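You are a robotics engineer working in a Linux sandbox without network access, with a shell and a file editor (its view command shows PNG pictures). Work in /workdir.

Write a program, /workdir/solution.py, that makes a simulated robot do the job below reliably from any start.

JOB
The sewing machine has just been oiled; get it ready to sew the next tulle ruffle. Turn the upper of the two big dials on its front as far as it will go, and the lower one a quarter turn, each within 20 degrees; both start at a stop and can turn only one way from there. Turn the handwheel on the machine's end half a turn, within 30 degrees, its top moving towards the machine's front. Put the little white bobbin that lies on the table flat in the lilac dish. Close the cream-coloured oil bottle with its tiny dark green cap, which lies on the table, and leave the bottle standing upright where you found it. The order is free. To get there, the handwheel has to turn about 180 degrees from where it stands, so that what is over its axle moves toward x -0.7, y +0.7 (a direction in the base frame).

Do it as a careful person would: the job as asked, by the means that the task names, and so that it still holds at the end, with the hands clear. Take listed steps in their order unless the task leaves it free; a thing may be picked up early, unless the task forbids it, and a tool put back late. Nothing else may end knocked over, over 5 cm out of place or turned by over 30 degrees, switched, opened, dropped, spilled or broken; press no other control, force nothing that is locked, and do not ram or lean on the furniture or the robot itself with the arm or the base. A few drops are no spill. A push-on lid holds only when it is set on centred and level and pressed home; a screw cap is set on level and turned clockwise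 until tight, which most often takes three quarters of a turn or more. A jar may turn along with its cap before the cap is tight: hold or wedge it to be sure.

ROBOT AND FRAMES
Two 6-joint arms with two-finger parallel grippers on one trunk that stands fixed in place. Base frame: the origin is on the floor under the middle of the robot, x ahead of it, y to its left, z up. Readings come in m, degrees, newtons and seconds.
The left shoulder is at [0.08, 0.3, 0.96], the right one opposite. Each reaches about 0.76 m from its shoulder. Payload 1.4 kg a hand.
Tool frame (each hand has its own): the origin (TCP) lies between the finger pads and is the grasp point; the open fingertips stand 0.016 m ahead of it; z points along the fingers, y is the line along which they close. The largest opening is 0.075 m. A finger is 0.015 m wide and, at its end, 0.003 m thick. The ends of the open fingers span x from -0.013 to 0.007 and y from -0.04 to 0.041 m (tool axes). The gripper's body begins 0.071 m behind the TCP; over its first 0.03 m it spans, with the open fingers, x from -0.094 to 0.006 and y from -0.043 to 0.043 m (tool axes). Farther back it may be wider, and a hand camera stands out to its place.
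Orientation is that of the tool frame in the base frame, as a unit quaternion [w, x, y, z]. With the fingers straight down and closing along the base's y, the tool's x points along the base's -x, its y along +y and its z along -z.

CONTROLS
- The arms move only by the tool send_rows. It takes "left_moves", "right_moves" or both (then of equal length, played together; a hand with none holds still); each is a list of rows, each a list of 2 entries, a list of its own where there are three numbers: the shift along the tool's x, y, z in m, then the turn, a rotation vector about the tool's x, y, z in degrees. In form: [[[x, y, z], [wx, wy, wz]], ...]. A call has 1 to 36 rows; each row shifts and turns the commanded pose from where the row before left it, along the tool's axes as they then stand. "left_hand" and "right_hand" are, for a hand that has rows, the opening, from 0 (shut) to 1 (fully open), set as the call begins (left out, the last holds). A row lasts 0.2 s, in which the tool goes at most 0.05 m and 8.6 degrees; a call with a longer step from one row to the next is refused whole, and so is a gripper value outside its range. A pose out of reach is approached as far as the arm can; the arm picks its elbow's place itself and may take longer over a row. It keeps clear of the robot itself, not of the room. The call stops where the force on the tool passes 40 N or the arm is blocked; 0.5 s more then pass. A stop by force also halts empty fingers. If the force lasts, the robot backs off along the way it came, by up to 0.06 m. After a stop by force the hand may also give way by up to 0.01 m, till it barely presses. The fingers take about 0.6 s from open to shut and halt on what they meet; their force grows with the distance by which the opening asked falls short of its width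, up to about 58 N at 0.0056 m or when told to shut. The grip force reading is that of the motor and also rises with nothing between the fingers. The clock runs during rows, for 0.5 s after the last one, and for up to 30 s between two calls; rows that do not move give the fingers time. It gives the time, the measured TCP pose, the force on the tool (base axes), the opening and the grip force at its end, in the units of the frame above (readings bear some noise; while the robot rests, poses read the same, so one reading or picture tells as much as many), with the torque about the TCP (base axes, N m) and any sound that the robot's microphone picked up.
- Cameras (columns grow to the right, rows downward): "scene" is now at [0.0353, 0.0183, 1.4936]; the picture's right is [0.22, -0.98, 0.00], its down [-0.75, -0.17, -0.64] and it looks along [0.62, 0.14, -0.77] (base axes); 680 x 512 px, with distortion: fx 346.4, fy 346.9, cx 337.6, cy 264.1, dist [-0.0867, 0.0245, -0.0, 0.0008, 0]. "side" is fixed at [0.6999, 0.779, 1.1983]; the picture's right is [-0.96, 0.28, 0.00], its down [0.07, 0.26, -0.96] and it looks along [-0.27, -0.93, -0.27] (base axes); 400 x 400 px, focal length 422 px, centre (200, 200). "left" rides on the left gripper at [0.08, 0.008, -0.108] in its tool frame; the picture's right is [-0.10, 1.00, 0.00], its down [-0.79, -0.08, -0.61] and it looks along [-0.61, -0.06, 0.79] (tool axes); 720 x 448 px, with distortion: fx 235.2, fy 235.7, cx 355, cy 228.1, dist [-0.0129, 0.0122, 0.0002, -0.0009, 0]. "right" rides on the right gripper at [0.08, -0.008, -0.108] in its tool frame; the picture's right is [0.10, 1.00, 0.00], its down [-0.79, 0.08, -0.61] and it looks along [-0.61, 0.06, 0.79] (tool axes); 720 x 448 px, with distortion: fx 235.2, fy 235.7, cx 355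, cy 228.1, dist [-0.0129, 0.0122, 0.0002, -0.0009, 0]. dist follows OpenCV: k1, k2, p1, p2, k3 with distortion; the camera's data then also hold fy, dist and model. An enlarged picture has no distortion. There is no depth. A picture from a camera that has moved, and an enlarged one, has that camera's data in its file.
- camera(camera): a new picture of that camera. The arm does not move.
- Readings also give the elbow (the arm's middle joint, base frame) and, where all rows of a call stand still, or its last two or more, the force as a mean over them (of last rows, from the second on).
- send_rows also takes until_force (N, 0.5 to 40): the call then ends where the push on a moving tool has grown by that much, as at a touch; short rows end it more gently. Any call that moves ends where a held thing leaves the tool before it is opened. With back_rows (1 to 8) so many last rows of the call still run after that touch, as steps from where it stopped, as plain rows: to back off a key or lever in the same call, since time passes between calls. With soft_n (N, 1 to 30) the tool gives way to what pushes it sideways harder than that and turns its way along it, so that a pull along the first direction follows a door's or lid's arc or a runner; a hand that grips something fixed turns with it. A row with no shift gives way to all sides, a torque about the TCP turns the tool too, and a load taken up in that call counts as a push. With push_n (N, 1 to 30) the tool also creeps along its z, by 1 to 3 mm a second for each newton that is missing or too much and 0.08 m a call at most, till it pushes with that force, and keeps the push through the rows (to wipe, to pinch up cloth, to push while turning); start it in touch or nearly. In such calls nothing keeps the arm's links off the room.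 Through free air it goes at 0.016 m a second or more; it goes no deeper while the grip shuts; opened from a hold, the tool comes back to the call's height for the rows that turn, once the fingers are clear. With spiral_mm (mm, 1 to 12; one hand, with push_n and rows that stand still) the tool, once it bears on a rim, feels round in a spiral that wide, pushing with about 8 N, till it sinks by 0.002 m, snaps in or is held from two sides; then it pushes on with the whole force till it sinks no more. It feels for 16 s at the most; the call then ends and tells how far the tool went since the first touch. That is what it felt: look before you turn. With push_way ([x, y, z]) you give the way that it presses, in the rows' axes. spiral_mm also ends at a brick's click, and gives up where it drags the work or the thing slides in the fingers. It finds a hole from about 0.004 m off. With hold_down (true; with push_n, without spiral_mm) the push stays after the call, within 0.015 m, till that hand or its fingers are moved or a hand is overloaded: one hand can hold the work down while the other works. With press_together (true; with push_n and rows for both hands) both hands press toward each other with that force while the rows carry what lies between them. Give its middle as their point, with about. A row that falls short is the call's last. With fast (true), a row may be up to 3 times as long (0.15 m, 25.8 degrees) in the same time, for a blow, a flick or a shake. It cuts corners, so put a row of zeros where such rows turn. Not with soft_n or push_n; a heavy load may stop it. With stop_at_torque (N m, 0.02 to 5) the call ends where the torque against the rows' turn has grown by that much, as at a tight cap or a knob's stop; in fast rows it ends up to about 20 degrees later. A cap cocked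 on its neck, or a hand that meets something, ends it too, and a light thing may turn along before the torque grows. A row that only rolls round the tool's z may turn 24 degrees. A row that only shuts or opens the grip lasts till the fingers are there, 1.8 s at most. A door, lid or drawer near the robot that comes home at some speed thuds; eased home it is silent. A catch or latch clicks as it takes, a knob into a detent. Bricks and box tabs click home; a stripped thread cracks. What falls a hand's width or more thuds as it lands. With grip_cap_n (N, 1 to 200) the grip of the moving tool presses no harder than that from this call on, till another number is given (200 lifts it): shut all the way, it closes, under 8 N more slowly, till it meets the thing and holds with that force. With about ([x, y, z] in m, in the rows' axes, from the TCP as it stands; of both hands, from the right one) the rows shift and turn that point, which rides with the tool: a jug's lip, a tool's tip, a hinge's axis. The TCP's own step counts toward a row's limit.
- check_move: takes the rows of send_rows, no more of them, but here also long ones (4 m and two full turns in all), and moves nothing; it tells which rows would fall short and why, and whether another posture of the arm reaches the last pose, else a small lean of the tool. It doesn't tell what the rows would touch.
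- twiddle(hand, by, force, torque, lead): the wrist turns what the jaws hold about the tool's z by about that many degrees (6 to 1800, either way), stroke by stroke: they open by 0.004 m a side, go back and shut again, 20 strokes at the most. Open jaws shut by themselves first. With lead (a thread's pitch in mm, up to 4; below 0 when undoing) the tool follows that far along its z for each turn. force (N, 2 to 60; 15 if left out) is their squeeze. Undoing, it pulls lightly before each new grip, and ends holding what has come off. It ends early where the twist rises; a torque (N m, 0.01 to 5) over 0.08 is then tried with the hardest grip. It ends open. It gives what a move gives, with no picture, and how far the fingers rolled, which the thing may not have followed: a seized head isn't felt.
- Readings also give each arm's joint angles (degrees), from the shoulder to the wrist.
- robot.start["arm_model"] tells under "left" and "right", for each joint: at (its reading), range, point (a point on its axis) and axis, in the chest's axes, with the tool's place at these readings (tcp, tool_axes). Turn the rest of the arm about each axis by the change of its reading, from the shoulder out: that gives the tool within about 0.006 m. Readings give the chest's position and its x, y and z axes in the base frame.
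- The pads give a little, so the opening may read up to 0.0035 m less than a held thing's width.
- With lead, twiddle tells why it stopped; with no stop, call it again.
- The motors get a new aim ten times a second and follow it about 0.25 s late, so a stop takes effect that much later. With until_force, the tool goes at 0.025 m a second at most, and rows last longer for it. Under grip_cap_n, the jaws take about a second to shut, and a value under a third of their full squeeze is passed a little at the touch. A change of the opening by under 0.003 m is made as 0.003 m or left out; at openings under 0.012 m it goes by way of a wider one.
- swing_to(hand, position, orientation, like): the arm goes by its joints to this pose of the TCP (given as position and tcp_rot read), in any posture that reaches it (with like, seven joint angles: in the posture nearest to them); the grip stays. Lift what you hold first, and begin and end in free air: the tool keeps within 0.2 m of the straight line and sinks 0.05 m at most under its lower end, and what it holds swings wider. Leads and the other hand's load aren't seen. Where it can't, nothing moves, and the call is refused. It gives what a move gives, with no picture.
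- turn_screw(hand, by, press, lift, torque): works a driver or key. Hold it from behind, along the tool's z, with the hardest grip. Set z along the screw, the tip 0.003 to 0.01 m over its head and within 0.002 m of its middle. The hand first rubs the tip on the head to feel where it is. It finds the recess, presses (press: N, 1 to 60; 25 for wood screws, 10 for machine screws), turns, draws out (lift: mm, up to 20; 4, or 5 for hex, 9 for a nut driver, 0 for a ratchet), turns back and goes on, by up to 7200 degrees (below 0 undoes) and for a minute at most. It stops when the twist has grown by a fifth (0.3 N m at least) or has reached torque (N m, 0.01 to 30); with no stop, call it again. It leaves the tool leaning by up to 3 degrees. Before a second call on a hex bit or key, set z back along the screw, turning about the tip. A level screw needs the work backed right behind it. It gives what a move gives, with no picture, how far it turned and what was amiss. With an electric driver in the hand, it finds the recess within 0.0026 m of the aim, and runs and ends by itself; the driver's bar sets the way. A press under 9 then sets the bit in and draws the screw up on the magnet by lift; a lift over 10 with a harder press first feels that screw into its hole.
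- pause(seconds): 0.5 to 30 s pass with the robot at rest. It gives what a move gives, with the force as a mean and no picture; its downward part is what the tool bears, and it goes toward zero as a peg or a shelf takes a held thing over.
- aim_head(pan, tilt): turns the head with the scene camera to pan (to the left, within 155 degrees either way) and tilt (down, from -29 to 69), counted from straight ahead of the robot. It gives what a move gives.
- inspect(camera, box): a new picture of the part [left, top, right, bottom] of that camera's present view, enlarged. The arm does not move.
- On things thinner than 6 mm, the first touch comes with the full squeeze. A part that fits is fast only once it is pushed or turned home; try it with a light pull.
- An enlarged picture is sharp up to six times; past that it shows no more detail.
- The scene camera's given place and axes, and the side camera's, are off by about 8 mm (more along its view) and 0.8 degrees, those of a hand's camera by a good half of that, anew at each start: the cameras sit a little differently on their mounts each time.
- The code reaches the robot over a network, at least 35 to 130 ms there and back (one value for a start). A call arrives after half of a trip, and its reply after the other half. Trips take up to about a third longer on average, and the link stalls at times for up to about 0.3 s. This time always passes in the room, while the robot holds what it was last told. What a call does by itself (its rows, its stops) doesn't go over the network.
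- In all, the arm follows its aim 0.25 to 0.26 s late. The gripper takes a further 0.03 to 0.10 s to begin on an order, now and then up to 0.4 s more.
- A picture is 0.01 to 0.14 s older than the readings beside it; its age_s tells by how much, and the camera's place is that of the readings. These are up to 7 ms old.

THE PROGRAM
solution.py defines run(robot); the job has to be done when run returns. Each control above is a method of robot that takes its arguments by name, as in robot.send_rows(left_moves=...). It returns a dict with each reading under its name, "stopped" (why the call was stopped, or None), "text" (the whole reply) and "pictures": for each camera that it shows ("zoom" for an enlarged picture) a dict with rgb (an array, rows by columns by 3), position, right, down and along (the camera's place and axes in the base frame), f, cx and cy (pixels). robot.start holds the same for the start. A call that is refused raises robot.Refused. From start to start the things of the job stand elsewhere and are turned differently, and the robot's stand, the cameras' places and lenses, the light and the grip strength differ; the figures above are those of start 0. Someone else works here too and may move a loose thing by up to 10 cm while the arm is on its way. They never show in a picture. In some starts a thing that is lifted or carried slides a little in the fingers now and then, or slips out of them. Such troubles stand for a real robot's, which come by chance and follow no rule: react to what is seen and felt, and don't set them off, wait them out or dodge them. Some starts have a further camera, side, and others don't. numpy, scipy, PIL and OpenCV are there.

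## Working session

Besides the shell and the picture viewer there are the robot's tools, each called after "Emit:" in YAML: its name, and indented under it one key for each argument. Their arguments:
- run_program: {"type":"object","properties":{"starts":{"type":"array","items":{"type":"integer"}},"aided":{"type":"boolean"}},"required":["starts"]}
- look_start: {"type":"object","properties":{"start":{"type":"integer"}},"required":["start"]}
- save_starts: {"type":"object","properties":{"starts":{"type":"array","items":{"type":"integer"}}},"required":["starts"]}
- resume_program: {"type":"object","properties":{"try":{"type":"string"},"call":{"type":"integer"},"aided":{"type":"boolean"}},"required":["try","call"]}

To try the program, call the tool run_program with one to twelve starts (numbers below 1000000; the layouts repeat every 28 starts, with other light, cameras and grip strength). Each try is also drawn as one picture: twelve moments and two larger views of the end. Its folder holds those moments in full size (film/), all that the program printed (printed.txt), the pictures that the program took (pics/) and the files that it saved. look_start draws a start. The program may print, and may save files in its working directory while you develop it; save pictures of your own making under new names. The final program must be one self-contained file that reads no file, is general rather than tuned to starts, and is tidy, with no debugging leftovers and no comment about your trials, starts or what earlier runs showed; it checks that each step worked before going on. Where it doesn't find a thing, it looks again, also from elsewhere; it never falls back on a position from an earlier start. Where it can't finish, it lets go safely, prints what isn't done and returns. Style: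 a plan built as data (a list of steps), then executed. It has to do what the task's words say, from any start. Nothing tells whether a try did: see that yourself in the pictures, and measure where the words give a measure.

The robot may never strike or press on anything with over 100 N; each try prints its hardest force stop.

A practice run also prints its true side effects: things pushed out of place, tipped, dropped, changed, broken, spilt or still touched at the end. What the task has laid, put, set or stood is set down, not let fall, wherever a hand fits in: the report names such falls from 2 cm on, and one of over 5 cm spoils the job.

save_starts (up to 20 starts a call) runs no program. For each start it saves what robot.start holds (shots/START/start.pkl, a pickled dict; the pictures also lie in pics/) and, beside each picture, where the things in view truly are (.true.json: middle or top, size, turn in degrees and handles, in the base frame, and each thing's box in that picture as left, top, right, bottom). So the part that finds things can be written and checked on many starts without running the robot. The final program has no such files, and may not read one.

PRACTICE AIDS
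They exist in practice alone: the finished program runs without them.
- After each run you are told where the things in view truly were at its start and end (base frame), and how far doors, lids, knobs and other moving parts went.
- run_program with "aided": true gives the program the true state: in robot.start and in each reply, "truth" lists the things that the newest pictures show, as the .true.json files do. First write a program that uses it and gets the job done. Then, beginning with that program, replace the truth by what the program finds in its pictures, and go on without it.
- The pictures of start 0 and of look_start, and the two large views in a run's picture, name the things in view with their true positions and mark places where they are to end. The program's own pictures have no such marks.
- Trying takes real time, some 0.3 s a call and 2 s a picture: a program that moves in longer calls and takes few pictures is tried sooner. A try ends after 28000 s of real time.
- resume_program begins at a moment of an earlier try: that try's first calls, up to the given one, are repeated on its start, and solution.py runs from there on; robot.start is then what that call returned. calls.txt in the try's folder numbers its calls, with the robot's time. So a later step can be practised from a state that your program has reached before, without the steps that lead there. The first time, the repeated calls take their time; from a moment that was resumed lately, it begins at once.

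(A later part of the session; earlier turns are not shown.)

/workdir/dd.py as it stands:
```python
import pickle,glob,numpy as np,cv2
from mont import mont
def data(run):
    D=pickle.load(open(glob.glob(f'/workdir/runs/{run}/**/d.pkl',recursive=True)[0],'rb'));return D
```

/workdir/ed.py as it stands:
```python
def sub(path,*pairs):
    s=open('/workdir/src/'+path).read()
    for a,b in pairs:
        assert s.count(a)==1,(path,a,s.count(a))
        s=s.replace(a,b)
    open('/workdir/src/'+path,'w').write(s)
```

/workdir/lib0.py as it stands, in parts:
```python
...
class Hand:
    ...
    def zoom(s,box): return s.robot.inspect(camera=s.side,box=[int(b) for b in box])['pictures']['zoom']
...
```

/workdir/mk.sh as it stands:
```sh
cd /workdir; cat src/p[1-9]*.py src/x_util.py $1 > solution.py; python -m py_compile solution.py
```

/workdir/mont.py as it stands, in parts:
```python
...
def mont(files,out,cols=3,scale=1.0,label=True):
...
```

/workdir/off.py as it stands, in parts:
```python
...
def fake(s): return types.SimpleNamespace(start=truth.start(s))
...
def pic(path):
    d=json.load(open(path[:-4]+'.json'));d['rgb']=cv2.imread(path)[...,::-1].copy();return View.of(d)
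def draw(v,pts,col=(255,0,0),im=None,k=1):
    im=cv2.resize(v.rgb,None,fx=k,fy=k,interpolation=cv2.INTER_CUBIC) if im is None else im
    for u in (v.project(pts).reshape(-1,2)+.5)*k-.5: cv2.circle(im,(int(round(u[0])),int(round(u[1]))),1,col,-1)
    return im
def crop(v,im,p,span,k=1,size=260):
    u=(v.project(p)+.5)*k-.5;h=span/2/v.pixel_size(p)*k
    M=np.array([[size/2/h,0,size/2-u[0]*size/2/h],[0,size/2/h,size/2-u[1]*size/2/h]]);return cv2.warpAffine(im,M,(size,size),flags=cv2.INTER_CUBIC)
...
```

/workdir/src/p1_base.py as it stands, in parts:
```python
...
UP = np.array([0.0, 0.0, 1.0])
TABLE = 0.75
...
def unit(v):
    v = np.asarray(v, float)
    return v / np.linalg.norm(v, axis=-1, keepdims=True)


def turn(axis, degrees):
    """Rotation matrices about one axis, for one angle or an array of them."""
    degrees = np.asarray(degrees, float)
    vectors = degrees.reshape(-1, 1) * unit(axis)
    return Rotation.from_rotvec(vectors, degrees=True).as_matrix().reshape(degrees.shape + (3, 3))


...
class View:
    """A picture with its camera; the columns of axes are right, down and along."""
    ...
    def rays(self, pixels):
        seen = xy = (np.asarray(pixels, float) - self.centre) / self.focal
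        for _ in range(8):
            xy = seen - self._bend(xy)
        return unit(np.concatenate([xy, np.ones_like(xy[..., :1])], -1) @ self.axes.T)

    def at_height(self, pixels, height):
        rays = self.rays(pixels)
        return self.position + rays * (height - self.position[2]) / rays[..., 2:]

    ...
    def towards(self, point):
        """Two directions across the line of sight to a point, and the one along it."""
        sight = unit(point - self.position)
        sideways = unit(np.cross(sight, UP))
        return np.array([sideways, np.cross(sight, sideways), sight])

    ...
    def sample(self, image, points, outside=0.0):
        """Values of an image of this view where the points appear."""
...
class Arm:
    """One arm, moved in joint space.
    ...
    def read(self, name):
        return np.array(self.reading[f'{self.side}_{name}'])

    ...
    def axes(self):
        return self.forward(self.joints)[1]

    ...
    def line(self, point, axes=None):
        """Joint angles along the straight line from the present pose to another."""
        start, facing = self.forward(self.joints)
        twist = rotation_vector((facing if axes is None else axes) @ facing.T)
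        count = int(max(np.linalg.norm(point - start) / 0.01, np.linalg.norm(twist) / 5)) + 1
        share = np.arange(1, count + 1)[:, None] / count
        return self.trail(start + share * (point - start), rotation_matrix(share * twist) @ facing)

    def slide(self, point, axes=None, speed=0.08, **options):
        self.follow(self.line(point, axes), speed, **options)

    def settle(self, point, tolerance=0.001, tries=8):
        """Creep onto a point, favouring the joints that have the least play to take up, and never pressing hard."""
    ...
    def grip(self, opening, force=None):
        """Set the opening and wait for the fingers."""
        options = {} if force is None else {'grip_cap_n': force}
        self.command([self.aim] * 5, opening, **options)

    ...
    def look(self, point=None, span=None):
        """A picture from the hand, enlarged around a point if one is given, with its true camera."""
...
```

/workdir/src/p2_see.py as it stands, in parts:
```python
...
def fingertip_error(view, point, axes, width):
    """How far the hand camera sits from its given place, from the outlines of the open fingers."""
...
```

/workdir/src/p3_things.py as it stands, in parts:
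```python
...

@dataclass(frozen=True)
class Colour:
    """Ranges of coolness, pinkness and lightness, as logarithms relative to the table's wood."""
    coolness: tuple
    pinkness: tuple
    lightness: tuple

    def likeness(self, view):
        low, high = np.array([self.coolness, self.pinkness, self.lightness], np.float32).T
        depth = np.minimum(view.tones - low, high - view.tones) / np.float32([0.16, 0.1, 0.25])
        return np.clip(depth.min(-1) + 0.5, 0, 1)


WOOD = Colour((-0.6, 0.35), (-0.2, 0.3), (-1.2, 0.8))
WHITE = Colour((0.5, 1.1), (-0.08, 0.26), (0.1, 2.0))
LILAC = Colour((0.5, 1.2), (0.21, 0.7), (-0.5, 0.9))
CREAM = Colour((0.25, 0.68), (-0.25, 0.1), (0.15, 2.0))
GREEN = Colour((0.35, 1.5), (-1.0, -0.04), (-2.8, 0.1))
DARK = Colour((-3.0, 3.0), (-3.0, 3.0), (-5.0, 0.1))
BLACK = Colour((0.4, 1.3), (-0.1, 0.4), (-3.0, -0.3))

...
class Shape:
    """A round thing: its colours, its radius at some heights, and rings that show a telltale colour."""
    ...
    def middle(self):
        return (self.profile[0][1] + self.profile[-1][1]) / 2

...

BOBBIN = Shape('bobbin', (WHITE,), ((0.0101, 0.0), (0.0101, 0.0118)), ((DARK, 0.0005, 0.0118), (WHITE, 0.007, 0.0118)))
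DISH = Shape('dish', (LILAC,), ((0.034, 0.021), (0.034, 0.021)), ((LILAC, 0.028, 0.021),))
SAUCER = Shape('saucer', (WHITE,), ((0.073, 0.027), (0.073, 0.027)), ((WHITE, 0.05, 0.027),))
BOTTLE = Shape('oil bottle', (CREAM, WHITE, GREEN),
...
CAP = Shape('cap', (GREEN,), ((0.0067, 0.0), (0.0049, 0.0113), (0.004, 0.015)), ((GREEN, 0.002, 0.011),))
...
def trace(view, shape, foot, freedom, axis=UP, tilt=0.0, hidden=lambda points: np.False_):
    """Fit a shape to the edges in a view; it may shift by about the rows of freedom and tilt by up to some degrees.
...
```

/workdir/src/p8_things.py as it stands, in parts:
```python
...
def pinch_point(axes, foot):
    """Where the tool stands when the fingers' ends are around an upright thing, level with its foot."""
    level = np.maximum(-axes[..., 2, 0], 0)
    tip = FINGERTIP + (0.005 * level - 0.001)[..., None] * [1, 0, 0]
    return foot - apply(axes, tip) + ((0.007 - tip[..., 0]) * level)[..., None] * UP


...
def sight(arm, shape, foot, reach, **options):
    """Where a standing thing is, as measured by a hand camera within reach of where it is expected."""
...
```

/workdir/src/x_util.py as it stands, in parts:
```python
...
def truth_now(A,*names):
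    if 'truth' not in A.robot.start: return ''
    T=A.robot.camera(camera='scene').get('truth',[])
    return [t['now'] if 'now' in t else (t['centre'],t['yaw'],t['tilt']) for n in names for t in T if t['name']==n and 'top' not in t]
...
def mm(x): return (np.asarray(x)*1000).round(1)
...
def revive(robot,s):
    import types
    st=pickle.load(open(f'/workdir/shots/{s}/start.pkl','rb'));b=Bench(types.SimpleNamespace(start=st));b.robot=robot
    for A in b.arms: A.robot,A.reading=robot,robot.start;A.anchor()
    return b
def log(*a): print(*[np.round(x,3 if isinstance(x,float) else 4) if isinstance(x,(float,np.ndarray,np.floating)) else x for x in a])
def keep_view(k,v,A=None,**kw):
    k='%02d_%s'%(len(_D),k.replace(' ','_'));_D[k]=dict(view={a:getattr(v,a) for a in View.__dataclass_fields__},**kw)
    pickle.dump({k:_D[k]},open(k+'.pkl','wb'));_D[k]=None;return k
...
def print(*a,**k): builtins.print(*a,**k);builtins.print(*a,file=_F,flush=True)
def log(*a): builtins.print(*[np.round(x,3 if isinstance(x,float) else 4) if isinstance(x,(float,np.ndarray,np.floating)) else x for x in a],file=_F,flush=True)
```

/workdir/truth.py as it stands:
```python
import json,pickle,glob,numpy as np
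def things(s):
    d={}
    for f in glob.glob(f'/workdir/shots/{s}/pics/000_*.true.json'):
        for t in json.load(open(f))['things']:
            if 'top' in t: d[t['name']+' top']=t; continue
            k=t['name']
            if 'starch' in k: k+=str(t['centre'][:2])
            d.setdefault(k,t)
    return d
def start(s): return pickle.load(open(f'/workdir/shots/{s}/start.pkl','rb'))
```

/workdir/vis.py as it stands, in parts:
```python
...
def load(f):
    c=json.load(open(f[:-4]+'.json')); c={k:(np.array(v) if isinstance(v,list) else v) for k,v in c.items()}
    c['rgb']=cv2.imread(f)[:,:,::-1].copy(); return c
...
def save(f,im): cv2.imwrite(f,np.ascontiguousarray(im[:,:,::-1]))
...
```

```bash
cd /workdir && cat > t60.py <<'E'
exec(open('/workdir/off.py').read())
R='runs/039_start420104/pics/'
for k in ('301','304','312'):
    v=pic(R+k+'_zoom.png')
    # cap from its apparent size
    g=GREEN.likeness(v)
    best=None
    px={'301':(362,215),'304':(352,220),'312':(382,222)}[k]
    for dist in np.arange(0.13,0.24,0.01):
        mid=v.position+dist*v.rays(px)
        f,a,m=trace(v,CAP,mid-0.0075*UP,v.towards(mid)*[[.004],[.004],[.006]],tilt=8)
        if best is None or m>best[2]: best=f,a,m
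    f,a,m=best
    print(k,v.position,f,a,m,np.linalg.norm(f-v.position), v.axes[:,2])
E
python t60.py
```

```text
301 [ 0.4642 -0.0869  0.8103] [ 0.6755 -0.0865  0.7386] [0.0436 0.0555 0.9975] 0.8398126723461294 0.2231776389915027 [ 0.99    0.007  -0.1406]
304 [ 0.5243 -0.0907  0.8008] [ 0.6755 -0.0874  0.7423] [0.0558 0.0533 0.997 ] 0.8087943518176648 0.16215093777983655 [ 0.9909  0.0073 -0.1346]
312 [ 0.5305 -0.0924  0.7807] [ 0.6761 -0.0855  0.7425] [0.069  0.0606 0.9958] 0.7039798631411162 0.15069784487830049 [ 0.9897  0.0083 -0.1428]
```

```bash
cd /workdir && cat > exp1.py <<'E'
import numpy as np
from scipy.spatial.transform import Rotation
DEEPER = 0.0
def run(robot):
    r = robot.pause(seconds=0.5)
    R = Rotation.from_quat(np.roll(r['right_tcp_rot'], -1)).as_matrix()
    p0 = np.array(r['right_position'])
    print(p0, R.round(3).tolist(), r['right_gripper_width'], r['right_joint angles'], r['right_wrist_force'])
    f = R[:, 2] * [1, 1, 0]; f /= np.linalg.norm(f)
    z = [[0, 0, 0], [0, 0, 0]]
    if DEEPER:
        r = robot.send_rows(right_moves=[[(R.T @ f * DEEPER / 3).tolist(), [0, 0, 0]]] * 3 + [z] * 2)
        print('moved', (np.array(r['right_position']) - p0) * 1000)
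    robot.inspect(camera='scene', box=[440, 270, 530, 340])
    robot.inspect(camera='right', box=[300, 170, 420, 290])
    r = robot.send_rows(right_moves=[z] * 5, right_hand=0, grip_cap_n=12)
    print(r['stopped'], r['right_gripper_width'])
    robot.inspect(camera='right', box=[300, 170, 420, 290])
    r = robot.send_rows(right_moves=[[(R.T @ [0, 0, 0.01]).tolist(), [0, 0, 0]]] * 4 + [z] * 2)
    print(r['stopped'], r['right_gripper_width'])
    robot.inspect(camera='right', box=[300, 170, 420, 290])
E
cp exp1.py solution.py
```

```text
(no output)
```

Emit:
resume_program:
  try: "039_start420104"
  call: 274
  aided: true

```text
start 420104: the program ran to its end; ended at 497 s after 7 calls; force stops 0; side effects: none; picture: runs/040_start420104/film.png
truly, at the start (base frame, m): stitch length dial middle [0.772, 0.103, 0.971], turned to 0.0 degrees (shut 0.0, open 180.0); stitch pattern dial middle [0.77, 0.101, 0.873], turned to 0.0 degrees (shut 0.0, open 180.0); handwheel middle [0.769, -0.012, 0.964], turned to 0.0 degrees (shut 0.0, open 360.0); wound bobbin middle [0.378, 0.107, 0.756], turned -14.0 degrees; lilac dish top [0.465, 0.077, 0.754], turned 121.0 degrees; machine oil bottle middle [0.402, 0.001, 0.818], turned -67.0 degrees; starch spray bottle middle [0.627, -0.172, 0.865], turned 173.0 degrees; lilac dish middle [0.465, 0.077, 0.761], turned 121.0 degrees; starch spray trigger middle [0.63, -0.15, 0.94], turned to -0.0 degrees (shut 0.0, open 22.0); gathered tulle ruffle middle [0.681, 0.338, 0.78], its own corners [[0.586, 0.308, 0.751], [0.715, 0.427, 0.786], [0.722, 0.435, 0.812], [0.605, 0.328, 0.816]], 44% lying open; starch spray bottle middle [0.709, -0.169, 0.865], turned 177.0 degrees; sewing machine plug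 middle [0.272, 0.06, 0.668], turned -45.0 degrees; starch spray trigger middle [0.71, -0.148, 0.94], turned to -0.0 degrees (shut 0.0, open 22.0); oil bottle cap middle [0.665, -0.085, 0.757], turned -135.0 degrees; flowered saucer middle [0.639, 0.029, 0.764], turned -135.0 degrees; power switch middle [0.746, 0.027, 0.861], turned to 14.0 degrees (shut -14.0, open 14.0)
truly, at the end (base frame, m): stitch length dial middle [0.772, 0.103, 0.971], turned to 179.9 degrees (shut 0.0, open 180.0); stitch pattern dial middle [0.77, 0.101, 0.873], turned to 90.0 degrees (shut 0.0, open 180.0); handwheel middle [0.769, -0.012, 0.964], turned to 185.2 degrees (shut 0.0, open 360.0); wound bobbin middle [0.464, 0.077, 0.76], turned -24.0 degrees; lilac dish top [0.465, 0.077, 0.754], turned 121.0 degrees; machine oil bottle middle [0.402, 0.001, 0.818], turned -67.0 degrees; oil bottle cap middle [0.678, -0.084, 0.757], turned 176.0 degrees; starch spray bottle middle [0.627, -0.172, 0.865], turned 173.0 degrees; flowered saucer middle [0.639, 0.029, 0.764], turned -135.0 degrees; starch spray bottle middle [0.709, -0.169, 0.865], turned 177.0 degrees; starch spray trigger middle [0.63, -0.15, 0.94], turned to -0.0 degrees (shut 0.0, open 22.0); power switch middle [0.746, 0.027, 0.861], turned to 14.0 degrees (shut -14.0, open 14.0); starch spray trigger middle [0.71, -0.148, 0.94], turned to -0.0 degrees (shut 0.0, open 22.0); lilac dish middle [0.465, 0.077, 0.761], turned 121.0 degrees; sewing machine cord middle [0.581, -0.059, 0.52]; bobbin winder middle [0.782, 0.05, 1.029], slid to 0.0 (shut 0.0, open 0.008)
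truly, parts that move: stitch length dial turns from 0 (shut) to 180 (open) degrees: 0 at the start, 0 to 179.9 on the way, 179.9 at the end; stitch pattern dial turns from 0 (shut) to 180 (open) degrees: 0 at the start, 0 to 90.2 on the way, 90 at the end; handwheel turns from 0 (shut) to 360 (open) degrees: 0 at the start, 0 to 204.6 on the way, 185.2 at the end; starch spray trigger turns from 0 (shut) to 22 (open) degrees: -0 at the start, -0 to -0 on the way, -0 at the end; starch spray trigger turns from 0 (shut) to 22 (open) degrees: -0 at the start, -0 to -0 on the way, -0 at the end; power switch turns from -14 (shut) to 14 (open) degrees: 14 at the start, 14 to 14 on the way, 14 at the end; starch spray trigger turns from 0 (shut) to 22 (open) degrees: -0 at the start, -0 to -0 on the way, -0 at the end; bobbin winder slides from 0 (shut) to 8 (open) mm: 0 at the start, 0 to 0 on the way, 0 at the end
[ 0.662  -0.091   0.7581] [[-0.717, 0.047, 0.696], [-0.003, 0.998, -0.07], [-0.697, -0.052, -0.715]] 0.0281 [23.1, 73.3, 0.0, 47.0, 19.1, 109.6, 17.2] [-0.9, 0.1, 0.9]
None 0.0
None 0.0
```

```bash
cd /workdir && python - <<'E'
from PIL import Image
import glob
fs=sorted(glob.glob('runs/040_start420104/pics/*zoom.png'))[-4:]
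print(fs)
W=Image.new('RGB',(1600,400))
for i,f in enumerate(fs):
    im=Image.open(f).convert('RGB'); im.thumbnail((400,400)); W.paste(im,(400*i,0))
W.save('/tmp/m.png')
E
sed -i 's/^DEEPER = .*/DEEPER = 0.006/' solution.py
```

```text
['runs/040_start420104/pics/317_zoom.png', 'runs/040_start420104/pics/318_zoom.png', 'runs/040_start420104/pics/321_zoom.png', 'runs/040_start420104/pics/323_zoom.png']
```

View /tmp/m.png

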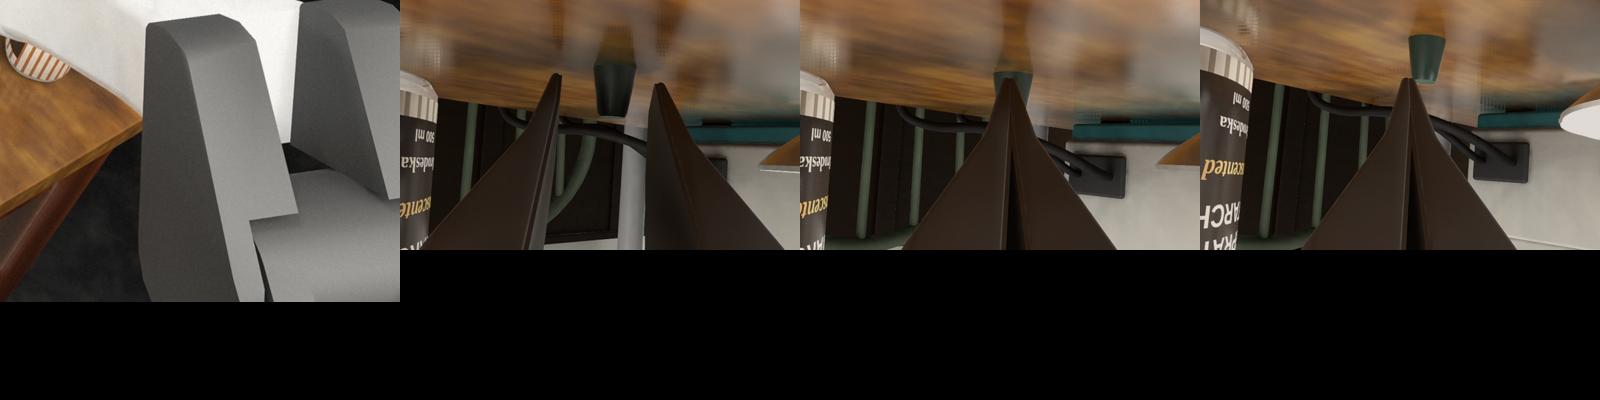

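Emit:
resume_program:
  try: "039_start420104"
  call: 274
  aided: true

```text
start 420104: the program ran to its end; ended at 498 s after 8 calls; force stops 0; side effects: oil bottle/cap is still touched; picture: runs/041_start420104/film.png
truly, at the start (base frame, m): stitch length dial middle [0.772, 0.103, 0.971], turned to 0.0 degrees (shut 0.0, open 180.0); stitch pattern dial middle [0.77, 0.101, 0.873], turned to 0.0 degrees (shut 0.0, open 180.0); handwheel middle [0.769, -0.012, 0.964], turned to 0.0 degrees (shut 0.0, open 360.0); wound bobbin middle [0.378, 0.107, 0.756], turned -14.0 degrees; lilac dish top [0.465, 0.077, 0.754], turned 121.0 degrees; machine oil bottle middle [0.402, 0.001, 0.818], turned -67.0 degrees; starch spray bottle middle [0.627, -0.172, 0.865], turned 173.0 degrees; lilac dish middle [0.465, 0.077, 0.761], turned 121.0 degrees; starch spray trigger middle [0.63, -0.15, 0.94], turned to -0.0 degrees (shut 0.0, open 22.0); gathered tulle ruffle middle [0.681, 0.338, 0.78], its own corners [[0.586, 0.308, 0.751], [0.715, 0.427, 0.786], [0.722, 0.435, 0.812], [0.605, 0.328, 0.816]], 44% lying open; starch spray bottle middle [0.709, -0.169, 0.865], turned 177.0 degrees; sewing machine plug middle [0.272, 0.06, 0.668], turned -45.0 degrees; starch spray trigger middle [0.71, -0.148, 0.94], turned to -0.0 degrees (shut 0.0, open 22.0); oil bottle cap middle [0.665, -0.085, 0.757], turned -135.0 degrees; flowered saucer middle [0.639, 0.029, 0.764], turned -135.0 degrees; power switch middle [0.746, 0.027, 0.861], turned to 14.0 degrees (shut -14.0, open 14.0)
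truly, at the end (base frame, m): stitch length dial middle [0.772, 0.103, 0.971], turned to 179.9 degrees (shut 0.0, open 180.0); stitch pattern dial middle [0.77, 0.101, 0.873], turned to 90.0 degrees (shut 0.0, open 180.0); handwheel middle [0.769, -0.012, 0.964], turned to 185.2 degrees (shut 0.0, open 360.0); wound bobbin middle [0.464, 0.077, 0.76], turned -24.0 degrees; lilac dish top [0.465, 0.077, 0.754], turned 121.0 degrees; machine oil bottle middle [0.402, 0.001, 0.818], turned -67.0 degrees; oil bottle cap middle [0.659, -0.09, 0.777], turned -134.0 degrees; starch spray bottle middle [0.627, -0.172, 0.865], turned 173.0 degrees; flowered saucer middle [0.639, 0.029, 0.764], turned -135.0 degrees; starch spray bottle middle [0.709, -0.169, 0.865], turned 177.0 degrees; sewing pin middle [0.664, 0.031, 0.757], turned 91.0 degrees; sewing pin middle [0.646, 0.046, 0.758], turned 19.0 degrees; power switch middle [0.746, 0.027, 0.861], turned to 14.0 degrees (shut -14.0, open 14.0); starch spray trigger middle [0.63, -0.15, 0.94], turned to -0.0 degrees (shut 0.0, open 22.0); starch spray trigger middle [0.71, -0.148, 0.94], turned to -0.0 degrees (shut 0.0, open 22.0); lilac dish middle [0.465, 0.077, 0.761], turned 121.0 degrees
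truly, parts that move: stitch length dial turns from 0 (shut) to 180 (open) degrees: 0 at the start, 0 to 179.9 on the way, 179.9 at the end; stitch pattern dial turns from 0 (shut) to 180 (open) degrees: 0 at the start, 0 to 90 on the way, 90 at the end; handwheel turns from 0 (shut) to 360 (open) degrees: 0 at the start, 0 to 185.2 on the way, 185.2 at the end; starch spray trigger turns from 0 (shut) to 22 (open) degrees: -0 at the start, -0 to -0 on the way, -0 at the end; starch spray trigger turns from 0 (shut) to 22 (open) degrees: -0 at the start, -0 to -0 on the way, -0 at the end; power switch turns from -14 (shut) to 14 (open) degrees: 14 at the start, 14 to 14 on the way, 14 at the end; bobbin winder slides from 0 (shut) to 8 (open) mm: 0 at the start, 0 to 0 on the way, 0 at the end
[ 0.6619 -0.091   0.7584] [[-0.717, 0.046, 0.696], [-0.002, 0.998, -0.068], [-0.697, -0.05, -0.715]] 0.0281 [23.1, 73.3, 0.0, 47.0, 19.1, 109.6, 17.2] [-0.6, -0.3, 0.8]
moved [ 4.6  0.2 -2.1]
None 0.0125
None 0.0125
```

```bash
cd /workdir && cat > t61.py <<'E'
exec(open('/workdir/off.py').read())
import sys
from PIL import Image
ims=[]
for run in ('039_start420104','039_start84042','039_start345660'):
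  for side,k in(('left','005'),('right','010')):
    v=pic(f'runs/{run}/pics/{k}_zoom.png')
    print(run,side,v.position,v.axes[:,2], v.focal, v.centre)
    im=np.clip((v.rgb/255.)**0.5*255,0,255).astype(np.uint8)
    ims.append(cv2.resize(im,None,fx=.7,fy=.7))
mont(ims,'/tmp/m.png',2,1)
E
python t61.py; sh mk.sh /dev/null
```

```text
039_start420104 left [0.2151 0.4986 1.027 ] [0.5554 0.5674 0.6079] [603.7 603.7] [363.4 280.7]
039_start420104 right [ 0.3068 -0.3524  1.0262] [ 0.7863 -0.0812  0.6124] [600.4 600.4] [357.  281.6]
039_start84042 left [0.216  0.4983 1.0259] [0.5583 0.5663 0.6063] [604. 604.] [363.4 272.8]
039_start84042 right [ 0.3067 -0.3509  1.0262] [ 0.7923 -0.0815  0.6046] [600.4 600.4] [359.5 281.6]
039_start345660 left [0.2151 0.498  1.0265] [0.5595 0.5653 0.6062] [604. 604.] [363.4 278. ]
039_start345660 right [ 0.3066 -0.3517  1.0254] [ 0.79   -0.0802  0.6079] [596.8 596.8] [358.2 285. ]
```

View /tmp/m.png

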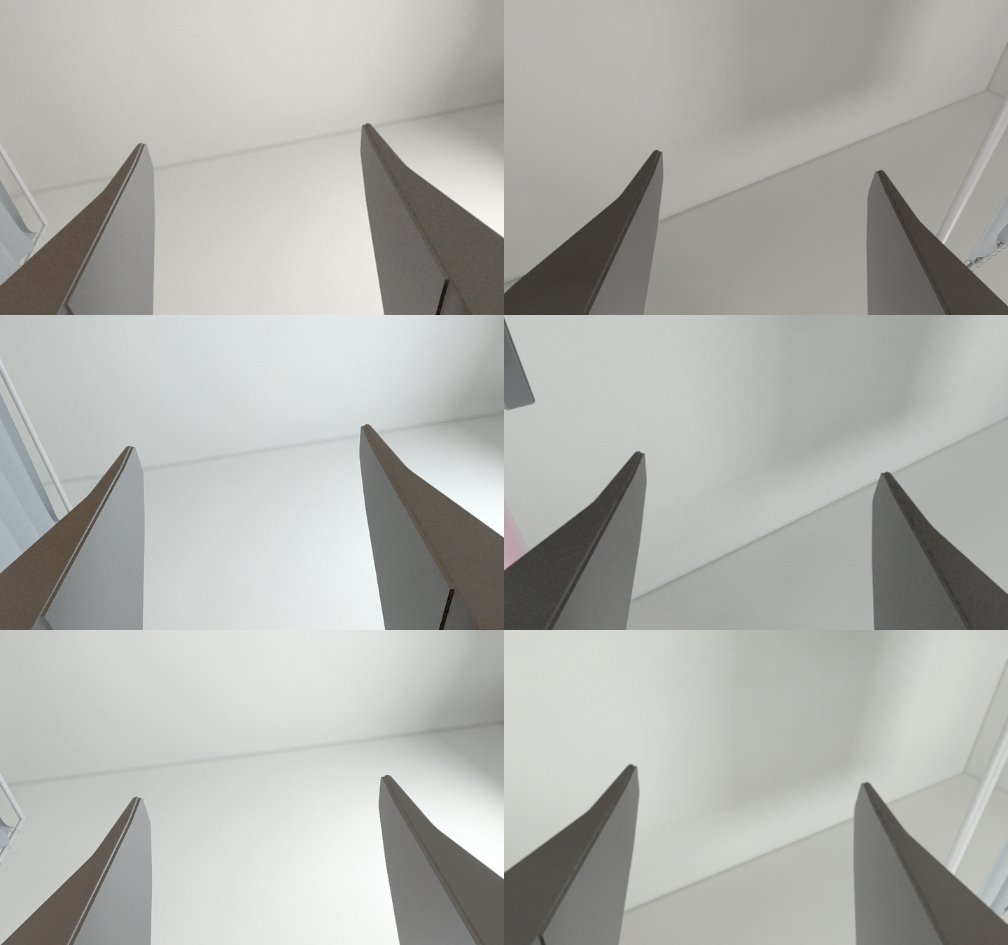

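Emit:
run_program:
  starts: [420104]
  aided: true

```text
start 420104: the program ran to its end; ended at 598 s after 362 calls; force stops 0; side effects: none; picture: runs/042_start420104/film.png
truly, at the start (base frame, m): stitch length dial middle [0.772, 0.103, 0.971], turned to 0.0 degrees (shut 0.0, open 180.0); stitch pattern dial middle [0.77, 0.101, 0.873], turned to 0.0 degrees (shut 0.0, open 180.0); handwheel middle [0.769, -0.012, 0.964], turned to 0.0 degrees (shut 0.0, open 360.0); wound bobbin middle [0.378, 0.107, 0.756], turned -14.0 degrees; lilac dish top [0.465, 0.077, 0.754], turned 121.0 degrees; machine oil bottle middle [0.402, 0.001, 0.818], turned -67.0 degrees; starch spray bottle middle [0.627, -0.172, 0.865], turned 173.0 degrees; lilac dish middle [0.465, 0.077, 0.761], turned 121.0 degrees; starch spray trigger middle [0.63, -0.15, 0.94], turned to -0.0 degrees (shut 0.0, open 22.0); gathered tulle ruffle middle [0.681, 0.338, 0.78], its own corners [[0.586, 0.308, 0.751], [0.715, 0.427, 0.786], [0.722, 0.435, 0.812], [0.605, 0.328, 0.816]], 44% lying open; starch spray bottle middle [0.709, -0.169, 0.865], turned 177.0 degrees; sewing machine plug middle [0.272, 0.06, 0.668], turned -45.0 degrees; starch spray trigger middle [0.71, -0.148, 0.94], turned to -0.0 degrees (shut 0.0, open 22.0); oil bottle cap middle [0.665, -0.085, 0.757], turned -135.0 degrees; flowered saucer middle [0.639, 0.029, 0.764], turned -135.0 degrees; power switch middle [0.746, 0.027, 0.861], turned to 14.0 degrees (shut -14.0, open 14.0)
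truly, at the end (base frame, m): stitch length dial middle [0.772, 0.103, 0.971], turned to 180.0 degrees (shut 0.0, open 180.0); stitch pattern dial middle [0.77, 0.101, 0.873], turned to 90.0 degrees (shut 0.0, open 180.0); handwheel middle [0.769, -0.012, 0.964], turned to 185.7 degrees (shut 0.0, open 360.0); wound bobbin middle [0.465, 0.078, 0.76], turned -12.0 degrees; lilac dish top [0.465, 0.077, 0.754], turned 121.0 degrees; machine oil bottle middle [0.402, 0.004, 0.818], turned -67.0 degrees; starch spray trigger middle [0.63, -0.15, 0.94], turned to -0.0 degrees (shut 0.0, open 22.0); starch spray bottle middle [0.627, -0.172, 0.865], turned 173.0 degrees; starch spray trigger middle [0.71, -0.148, 0.94], turned to -0.0 degrees (shut 0.0, open 22.0); oil bottle cap middle [0.402, 0.004, 0.883], turned -85.0 degrees; starch spray bottle middle [0.709, -0.169, 0.865], turned 177.0 degrees
truly, parts that move: stitch length dial turns from 0 (shut) to 180 (open) degrees: 0 at the start, 0 to 180 on the way, 180 at the end; stitch pattern dial turns from 0 (shut) to 180 (open) degrees: 0 at the start, 0 to 90 on the way, 90 at the end; handwheel turns from 0 (shut) to 360 (open) degrees: 0 at the start, 0 to 204.3 on the way, 185.7 at the end; starch spray trigger turns from 0 (shut) to 22 (open) degrees: -0 at the start, -0 to -0 on the way, -0 at the end; starch spray trigger turns from 0 (shut) to 22 (open) degrees: -0 at the start, -0 to -0 on the way, -0 at the end; power switch turns from -14 (shut) to 14 (open) degrees: 14 at the start, 14 to 14 on the way, 14 at the end; starch spray trigger turns from 0 (shut) to 22 (open) degrees: -0 at the start, -0 to -0 on the way, -0 at the end; bobbin winder slides from 0 (shut) to 8 (open) mm: 0 at the start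, 0 to 0 on the way, 0 at the end
```

```bash
cd /workdir && grep -n "^mount\|^register" runs/042_start420104/log.txt; sed -n '/^carry cap/,$p' runs/042_start420104/log.txt | cut -c1-170 | head -24; cat > t62.py <<'E'
exec(open('/workdir/off.py').read())
ims=[]
for run,s in(('039_start420104',20),('039_start84042',14)):
  for side,k in(('left','005'),('right','010')):
    A=Arm(fake(s),side)
    v=pic(f'runs/{run}/pics/{k}_zoom.png')
    axes=v.axes@ (A.mount.axes.T)   # approximate: zoom axes equal the camera's
    point=v.position-axes@A.mount.position
    e=fingertip_error(v,point,axes,0.075);print(run,side,mm(e))
    v=replace(v,position=v.position+axes@e)
    for sg in(-1,1):
        xs,zs=np.arange(-.03,.015,1e-4),np.arange(.022,-.02,-1e-4)
        P=np.stack(np.broadcast_arrays(xs[None],sg*.0375,zs[:,None]),-1)
        im=v.sample(v.rgb,point+P@axes.T).astype(np.uint8).copy()
        for x in np.arange(-.03,.015,.005): cv2.line(im,(int((x+.03)*1e4),0),(int((x+.03)*1e4),420),(255,0,0) if abs(x)<1e-6 else (0,120,255),1)
        for z in np.arange(.02,-.02,-.005): cv2.line(im,(0,int((.022-z)*1e4)),(450,int((.022-z)*1e4)),(255,0,0) if abs(z)<1e-6 else (0,120,255),1)
        ims.append(cv2.resize(im,None,fx=.75,fy=.75,interpolation=cv2.INTER_AREA))
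mont(ims,'/tmp/m.png',4,1)
E
python t62.py
```

```text
1:mount [-0.0015 -0.0009 -0.0056]
2:mount [ 0.0057 -0.0049 -0.0013]
9:register left [ 0.4  0.1  0.1  1.   1.3 -5.1] [ 0.4  0.9 -0.7]
10:register right [ 0.2 -0.4 -0.3 -2.8  1.   2.8] [-22.8   2.9  -5.7]
carry cap right 42 0.01 [-0.6666  0.0583 -0.7431] [-0.0635  0.0056  0.0288]
  fit cap [ 2.  -0.8 -3.2] 0.846 36_cap
  fit cap [0.4 0.6 0.8] 0.792 37_cap
 low [0.4 2.9 3.3]
 settled [-0.4  0.   0.2] [ 2.8  0.6 -1.1]
  fit cap [-1.   2.8  0.6] 0.702 38_cap
  fit oil bottle [-3.2 -0.5 -2.4] 0.814 39_oil_bottle
 held [ 7.5  0.  17.8] [ 7.7 -0.7 18.1] 0.01 0.538 40_cap
  fit oil bottle [-0.1  0.5 -0.7] 0.759 41_oil_bottle
 held [ 7.7 -0.7 18.1] [ 7.8 -0.6 18. ] 0.01 0.592 42_cap
  fit oil bottle [-1.2  0.5 -0.3] 0.807 43_oil_bottle
 down [1.1 0.6 0.4] [ 0.5 -1.   3. ] [([0.401, 0.001, 0.884], -85.0, 1), ([0.4, 0.001, 0.819], -67.0, 0)]
press left 90 0.023 [-0.7071 -0.7071 -0.    ]
  fit cap [-3.8 -0.   2.2] 0.808 44_cap
  fit cap [ 0.1 -0.2  1.4] 0.8 45_cap
 low [-0.4  0.6 -1. ]
 settled [ 0.4 -0.6  1. ] [ 1.7 -1.6  1.6]
  fit cap [ 0.9  0.7 -0.8] 0.789 46_cap
 push 8 [-0.2  0.9 -2.2] [-0.8  1.7  6.6] 0.01
 push 16 [-0.9  0.5 -4.7] [ 2.4 -2.1 16.5] 0.01
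 push 24 [-1.3  0.1 -6.5] [-3.3  3.6 21. ] 0.01
 push 30 [ -2.    2.3 -11.7] [-0.3 -0.1 28.4] 0.01
 push 15 [-0.6  1.  -5.2] [ 0.7 -0.6 17.6] 0.01
 push 0 [-1.  -0.6 -1.8] [-4.9  2.6 -0.1] 0.01
039_start420104 left [-1.1 -0.5 -4.5]
039_start420104 right [ 4.8 -3.8 -0. ]
039_start84042 left [-7.1  2.5 -0.2]
039_start84042 right [-7.  -2.2  9.6]
```

View /tmp/m.png

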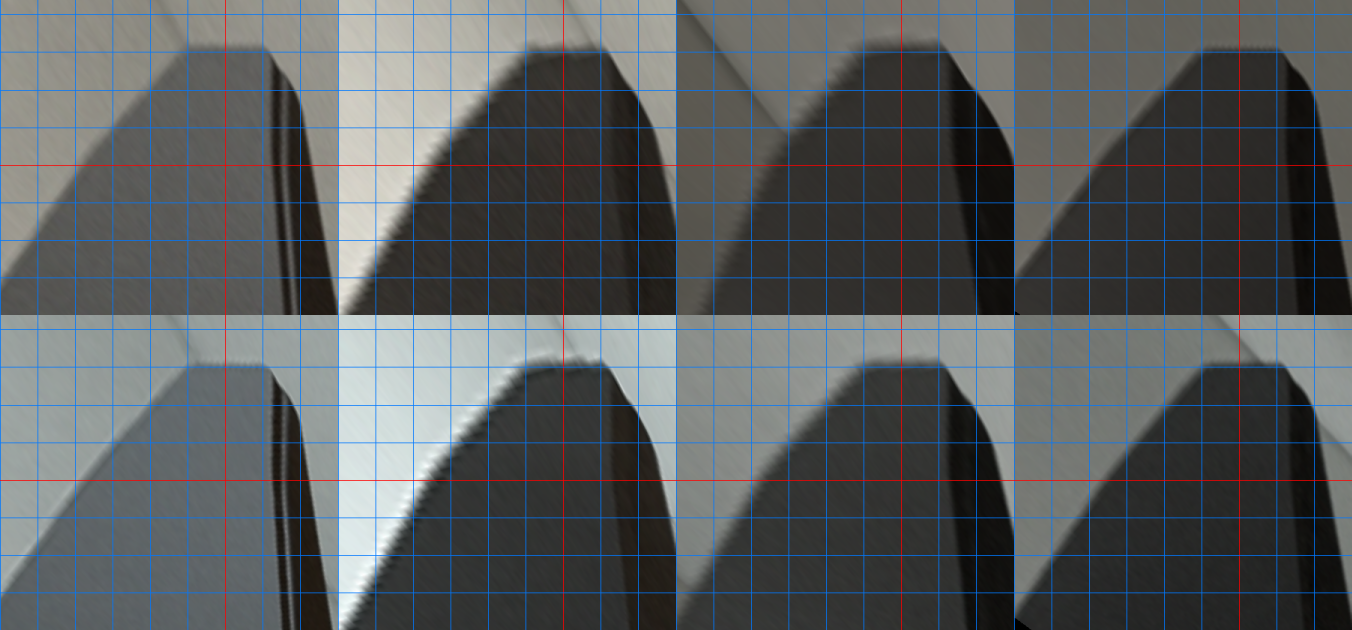

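```bash
cd /workdir && cat > exp2.py <<'E'

def run(robot):
    b = revive(robot, 20)
    A = b.arms[1]
    A.mount_error = np.array([0.0057, -0.0049, -0.0013])
    p0, axes = A.point, A.axes
    f = unit(axes[:, 2] * [1, 1, 0])
    foot = p0 + axes @ [0.0065, 0.002, 0.0193]
    for d in (12, 9, 7, 5, 3.5, 2, 1, 0):
        A.slide(p0 + d / 1000 * f, axes, 0.02)
        A.settle(p0 + d / 1000 * f, 0.0005)
        try:
            foot = sight(A, CAP, foot, 0.008)
            before = (foot - A.point) @ A.axes
            A.grip(0, 12)
            w = A.width
            view = A.look(foot + 0.0075 * UP, 0.05)
            seen, _, match = trace(view, CAP, foot, view.towards(foot) * [[0.003], [0.008], [0.0003]])
            keep_view('cap', view, foot=seen, axis=UP)
            print(d, mm(A.point - p0), 'foot', mm(before), 'width', w, mm((seen - A.point) @ A.axes), round(match, 2), truth_now(A, 'oil bottle cap'))
            A.grip(0.0274)
        except Trouble as t:
            print(d, t)
            break
E
sh mk.sh exp2.py
```

```text
(no output)
```

Emit:
resume_program:
  try: "039_start420104"
  call: 274
  aided: true

```text
start 420104: the program ran to its end; ended at 607 s after 98 calls; force stops 0; side effects: none; picture: runs/043_start420104/film.png
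truly, at the start (base frame, m): stitch length dial middle [0.772, 0.103, 0.971], turned to 0.0 degrees (shut 0.0, open 180.0); stitch pattern dial middle [0.77, 0.101, 0.873], turned to 0.0 degrees (shut 0.0, open 180.0); handwheel middle [0.769, -0.012, 0.964], turned to 0.0 degrees (shut 0.0, open 360.0); wound bobbin middle [0.378, 0.107, 0.756], turned -14.0 degrees; lilac dish top [0.465, 0.077, 0.754], turned 121.0 degrees; machine oil bottle middle [0.402, 0.001, 0.818], turned -67.0 degrees; starch spray bottle middle [0.627, -0.172, 0.865], turned 173.0 degrees; lilac dish middle [0.465, 0.077, 0.761], turned 121.0 degrees; starch spray trigger middle [0.63, -0.15, 0.94], turned to -0.0 degrees (shut 0.0, open 22.0); gathered tulle ruffle middle [0.681, 0.338, 0.78], its own corners [[0.586, 0.308, 0.751], [0.715, 0.427, 0.786], [0.722, 0.435, 0.812], [0.605, 0.328, 0.816]], 44% lying open; starch spray bottle middle [0.709, -0.169, 0.865], turned 177.0 degrees; sewing machine plug middle [0.272, 0.06, 0.668], turned -45.0 degrees; starch spray trigger middle [0.71, -0.148, 0.94], turned to -0.0 degrees (shut 0.0, open 22.0); oil bottle cap middle [0.665, -0.085, 0.757], turned -135.0 degrees; flowered saucer middle [0.639, 0.029, 0.764], turned -135.0 degrees; power switch middle [0.746, 0.027, 0.861], turned to 14.0 degrees (shut -14.0, open 14.0)
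truly, at the end (base frame, m): stitch length dial middle [0.772, 0.103, 0.971], turned to 179.9 degrees (shut 0.0, open 180.0); stitch pattern dial middle [0.77, 0.101, 0.873], turned to 90.0 degrees (shut 0.0, open 180.0); handwheel middle [0.769, -0.012, 0.964], turned to 185.2 degrees (shut 0.0, open 360.0); wound bobbin middle [0.464, 0.077, 0.76], turned -24.0 degrees; lilac dish top [0.465, 0.077, 0.754], turned 121.0 degrees; machine oil bottle middle [0.402, 0.001, 0.818], turned -67.0 degrees; oil bottle cap middle [0.668, -0.087, 0.757], turned -123.0 degrees; flowered saucer middle [0.639, 0.029, 0.764], turned -135.0 degrees; starch spray bottle middle [0.627, -0.172, 0.865], turned 173.0 degrees; starch spray bottle middle [0.709, -0.169, 0.865], turned 177.0 degrees; power switch middle [0.746, 0.027, 0.861], turned to 14.0 degrees (shut -14.0, open 14.0); starch spray trigger middle [0.63, -0.15, 0.94], turned to -0.0 degrees (shut 0.0, open 22.0); starch spray trigger middle [0.71, -0.148, 0.94], turned to -0.0 degrees (shut 0.0, open 22.0); lilac dish middle [0.465, 0.077, 0.761], turned 121.0 degrees; sewing machine cord middle [0.581, -0.059, 0.52]; bobbin winder middle [0.782, 0.05, 1.029], slid to 0.0 (shut 0.0, open 0.008)
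truly, parts that move: stitch length dial turns from 0 (shut) to 180 (open) degrees: 0 at the start, 0 to 179.9 on the way, 179.9 at the end; stitch pattern dial turns from 0 (shut) to 180 (open) degrees: 0 at the start, 0 to 90 on the way, 90 at the end; handwheel turns from 0 (shut) to 360 (open) degrees: 0 at the start, 0 to 185.2 on the way, 185.2 at the end; starch spray trigger turns from 0 (shut) to 22 (open) degrees: -0 at the start, -0 to -0 on the way, -0 at the end; starch spray trigger turns from 0 (shut) to 22 (open) degrees: -0 at the start, -0 to -0 on the way, -0 at the end; power switch turns from -14 (shut) to 14 (open) degrees: 14 at the start, 14 to 14 on the way, 14 at the end; bobbin winder slides from 0 (shut) to 8 (open) mm: 0 at the start, 0 to 0 on the way, 0 at the end
12 [16.9  1.4 10.1] foot [16.8  3.7 17.1] width 0.0 [23.3  0.3 17.1] 0.73 [([0.663, -0.087, 0.757], -137.0, 0)]
9 [ 8.4 -0.6  0.3] foot [10.1  3.6 15.3] width 0.0097 [10.9  0.7 15.7] 0.59 [([0.663, -0.089, 0.758], -137.0, 0)]
7 [ 6.2  0.2 -0.6] foot [ 9.1 -0.2 17.3] width 0.0105 [ 9.5  0.7 15.6] 0.52 [([0.663, -0.088, 0.758], -136.0, 0)]
5 [ 4.8 -1.4 -1. ] foot [ 9.7 -0.2 13.1] width 0.0117 [ 7.8  0.4 15.5] 0.63 [([0.663, -0.088, 0.758], -136.0, 0)]
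3.5 [ 3.6 -0.   1.1] foot [ 8.8  2.  15.3] width 0.0113 [ 9.6  0.6 15. ] 0.57 [([0.664, -0.089, 0.759], -136.0, 0)]
2 [2.  0.1 0. ] foot [ 6.9  0.2 18.1] width 0.0109 [ 8.4  0.3 15.5] 0.41 [([0.665, -0.089, 0.758], -136.0, 0)]
1 [3.4 1.  2.1] foot [ 6.4 -1.  22.3] width 0.0101 [ 7.1  0.4 21.8] 0.6 [([0.667, -0.087, 0.758], -125.0, 1)]
0 [0.1 1.8 0. ] foot [ 4.   2.5 20.4] width 0.0094 [ 2.4  0.8 23.5] 0.45 [([0.668, -0.087, 0.758], -123.0, 3)]
```

```bash
cd /workdir && cp -r src old/src_f0 && python - <<'E'
from ed import sub
sub('p8_things.py',('(0.005 * level - 0.001)','(0.013 * level - 0.001)'))
sub('p3_things.py',('''

BOBBIN = Shape(''','''

@dataclass(frozen=True)
class Toppled(Shape):
    """A round thing on its side, its top towards a heading. Its place is on the table, under its middle."""
    heading: float

    @property
    def axis(self):
        (radius, _), (upper_radius, height) = self.profile[:2]
        return turn(UP, self.heading) @ unit([height, 0, upper_radius - radius])

    def foot(self, place):
        return place + self.radius * UP - self.middle * self.axis * [1, 1, 0]

    def outline(self, place, _, eye):
        return super().outline(self.foot(place), self.axis, eye)


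BOBBIN = Shape('''))
E
cat > t63.py <<'E'
exec(open('/workdir/off.py').read())
def lying(view,foot):
    out=[]
    for h in range(0,360,15):
        T=Toppled(**vars(CAP),heading=h);p,_,m=trace(view,T,foot,np.diag([.01,.01,0]));out.append((m,h,p))
    return sorted(out,key=lambda r:-r[0])
v=pic('runs/039_start420104/pics/326_zoom.png');f=v.at_height([335,260],TABLE+.006)-.006*UP
t=time.time();L=lying(v,f);print(time.time()-t,trace(v,CAP,f,np.diag([.01,.01,0])),[(round(m,2),h) for m,h,p in L[:6]],L[0][2])
T=Toppled(**vars(CAP),heading=L[0][1]);im=draw(v,T.outline(L[0][2],UP,v.position)[0]);cv2.imwrite('/tmp/m.png',crop(v,im,L[0][2],.04,size=400)[...,::-1])
res=[]
for d in sorted(glob.glob('runs/0[234]*')):
    try: lines=open(d+'/log.txt').read().split('\n')
    except OSError: continue
    for l in lines:
        if l.startswith('spot cap'):
            k=l.split()[-1]
            try: dd=list(pickle.load(open(f'{d}/{k}.pkl','rb')).values())[0]
            except OSError: continue
            v=View(**dd['view']);m=trace(v,CAP,dd['foot'],np.diag([.01,.01,0]))[2];L=lying(v,dd['foot'])
            res.append((round(m,2),round(L[0][0],2),d[5:]));break
print(len(res),sorted(res,key=lambda r:r[0]-r[1])[:12],np.percentile([r[0] for r in res],[0,10,50]),np.percentile([r[1] for r in res],[50,90,100]))
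E
python t63.py
```

```text
1.4633638858795166 (array([ 0.7674, -0.096 ,  0.75  ]), array([0., 0., 1.]), np.float64(0.11714525788833047)) [(np.float64(0.47), 120), (np.float64(0.29), 330), (np.float64(0.28), 135), (np.float64(0.27), 315), (np.float64(0.23), 285), (np.float64(0.21), 300)] [ 0.767  -0.0938  0.75  ]
41 [(np.float64(0.26), np.float64(0.32), '028_start97'), (np.float64(0.77), np.float64(0.67), '033_start101'), (np.float64(0.79), np.float64(0.69), '028_start96'), (np.float64(0.69), np.float64(0.58), '023_start7'), (np.float64(0.83), np.float64(0.72), '026_start112'), (np.float64(0.82), np.float64(0.71), '026_start115'), (np.float64(0.82), np.float64(0.71), '027_start88'), (np.float64(0.82), np.float64(0.71), '036_start160'), (np.float64(0.6), np.float64(0.49), '036_start164'), (np.float64(0.81), np.float64(0.7), '035_start160'), (np.float64(0.63), np.float64(0.51), '037_start165'), (np.float64(0.57), np.float64(0.44), '033_start99')] [0.26 0.61 0.74] [0.56 0.7  0.72]
```

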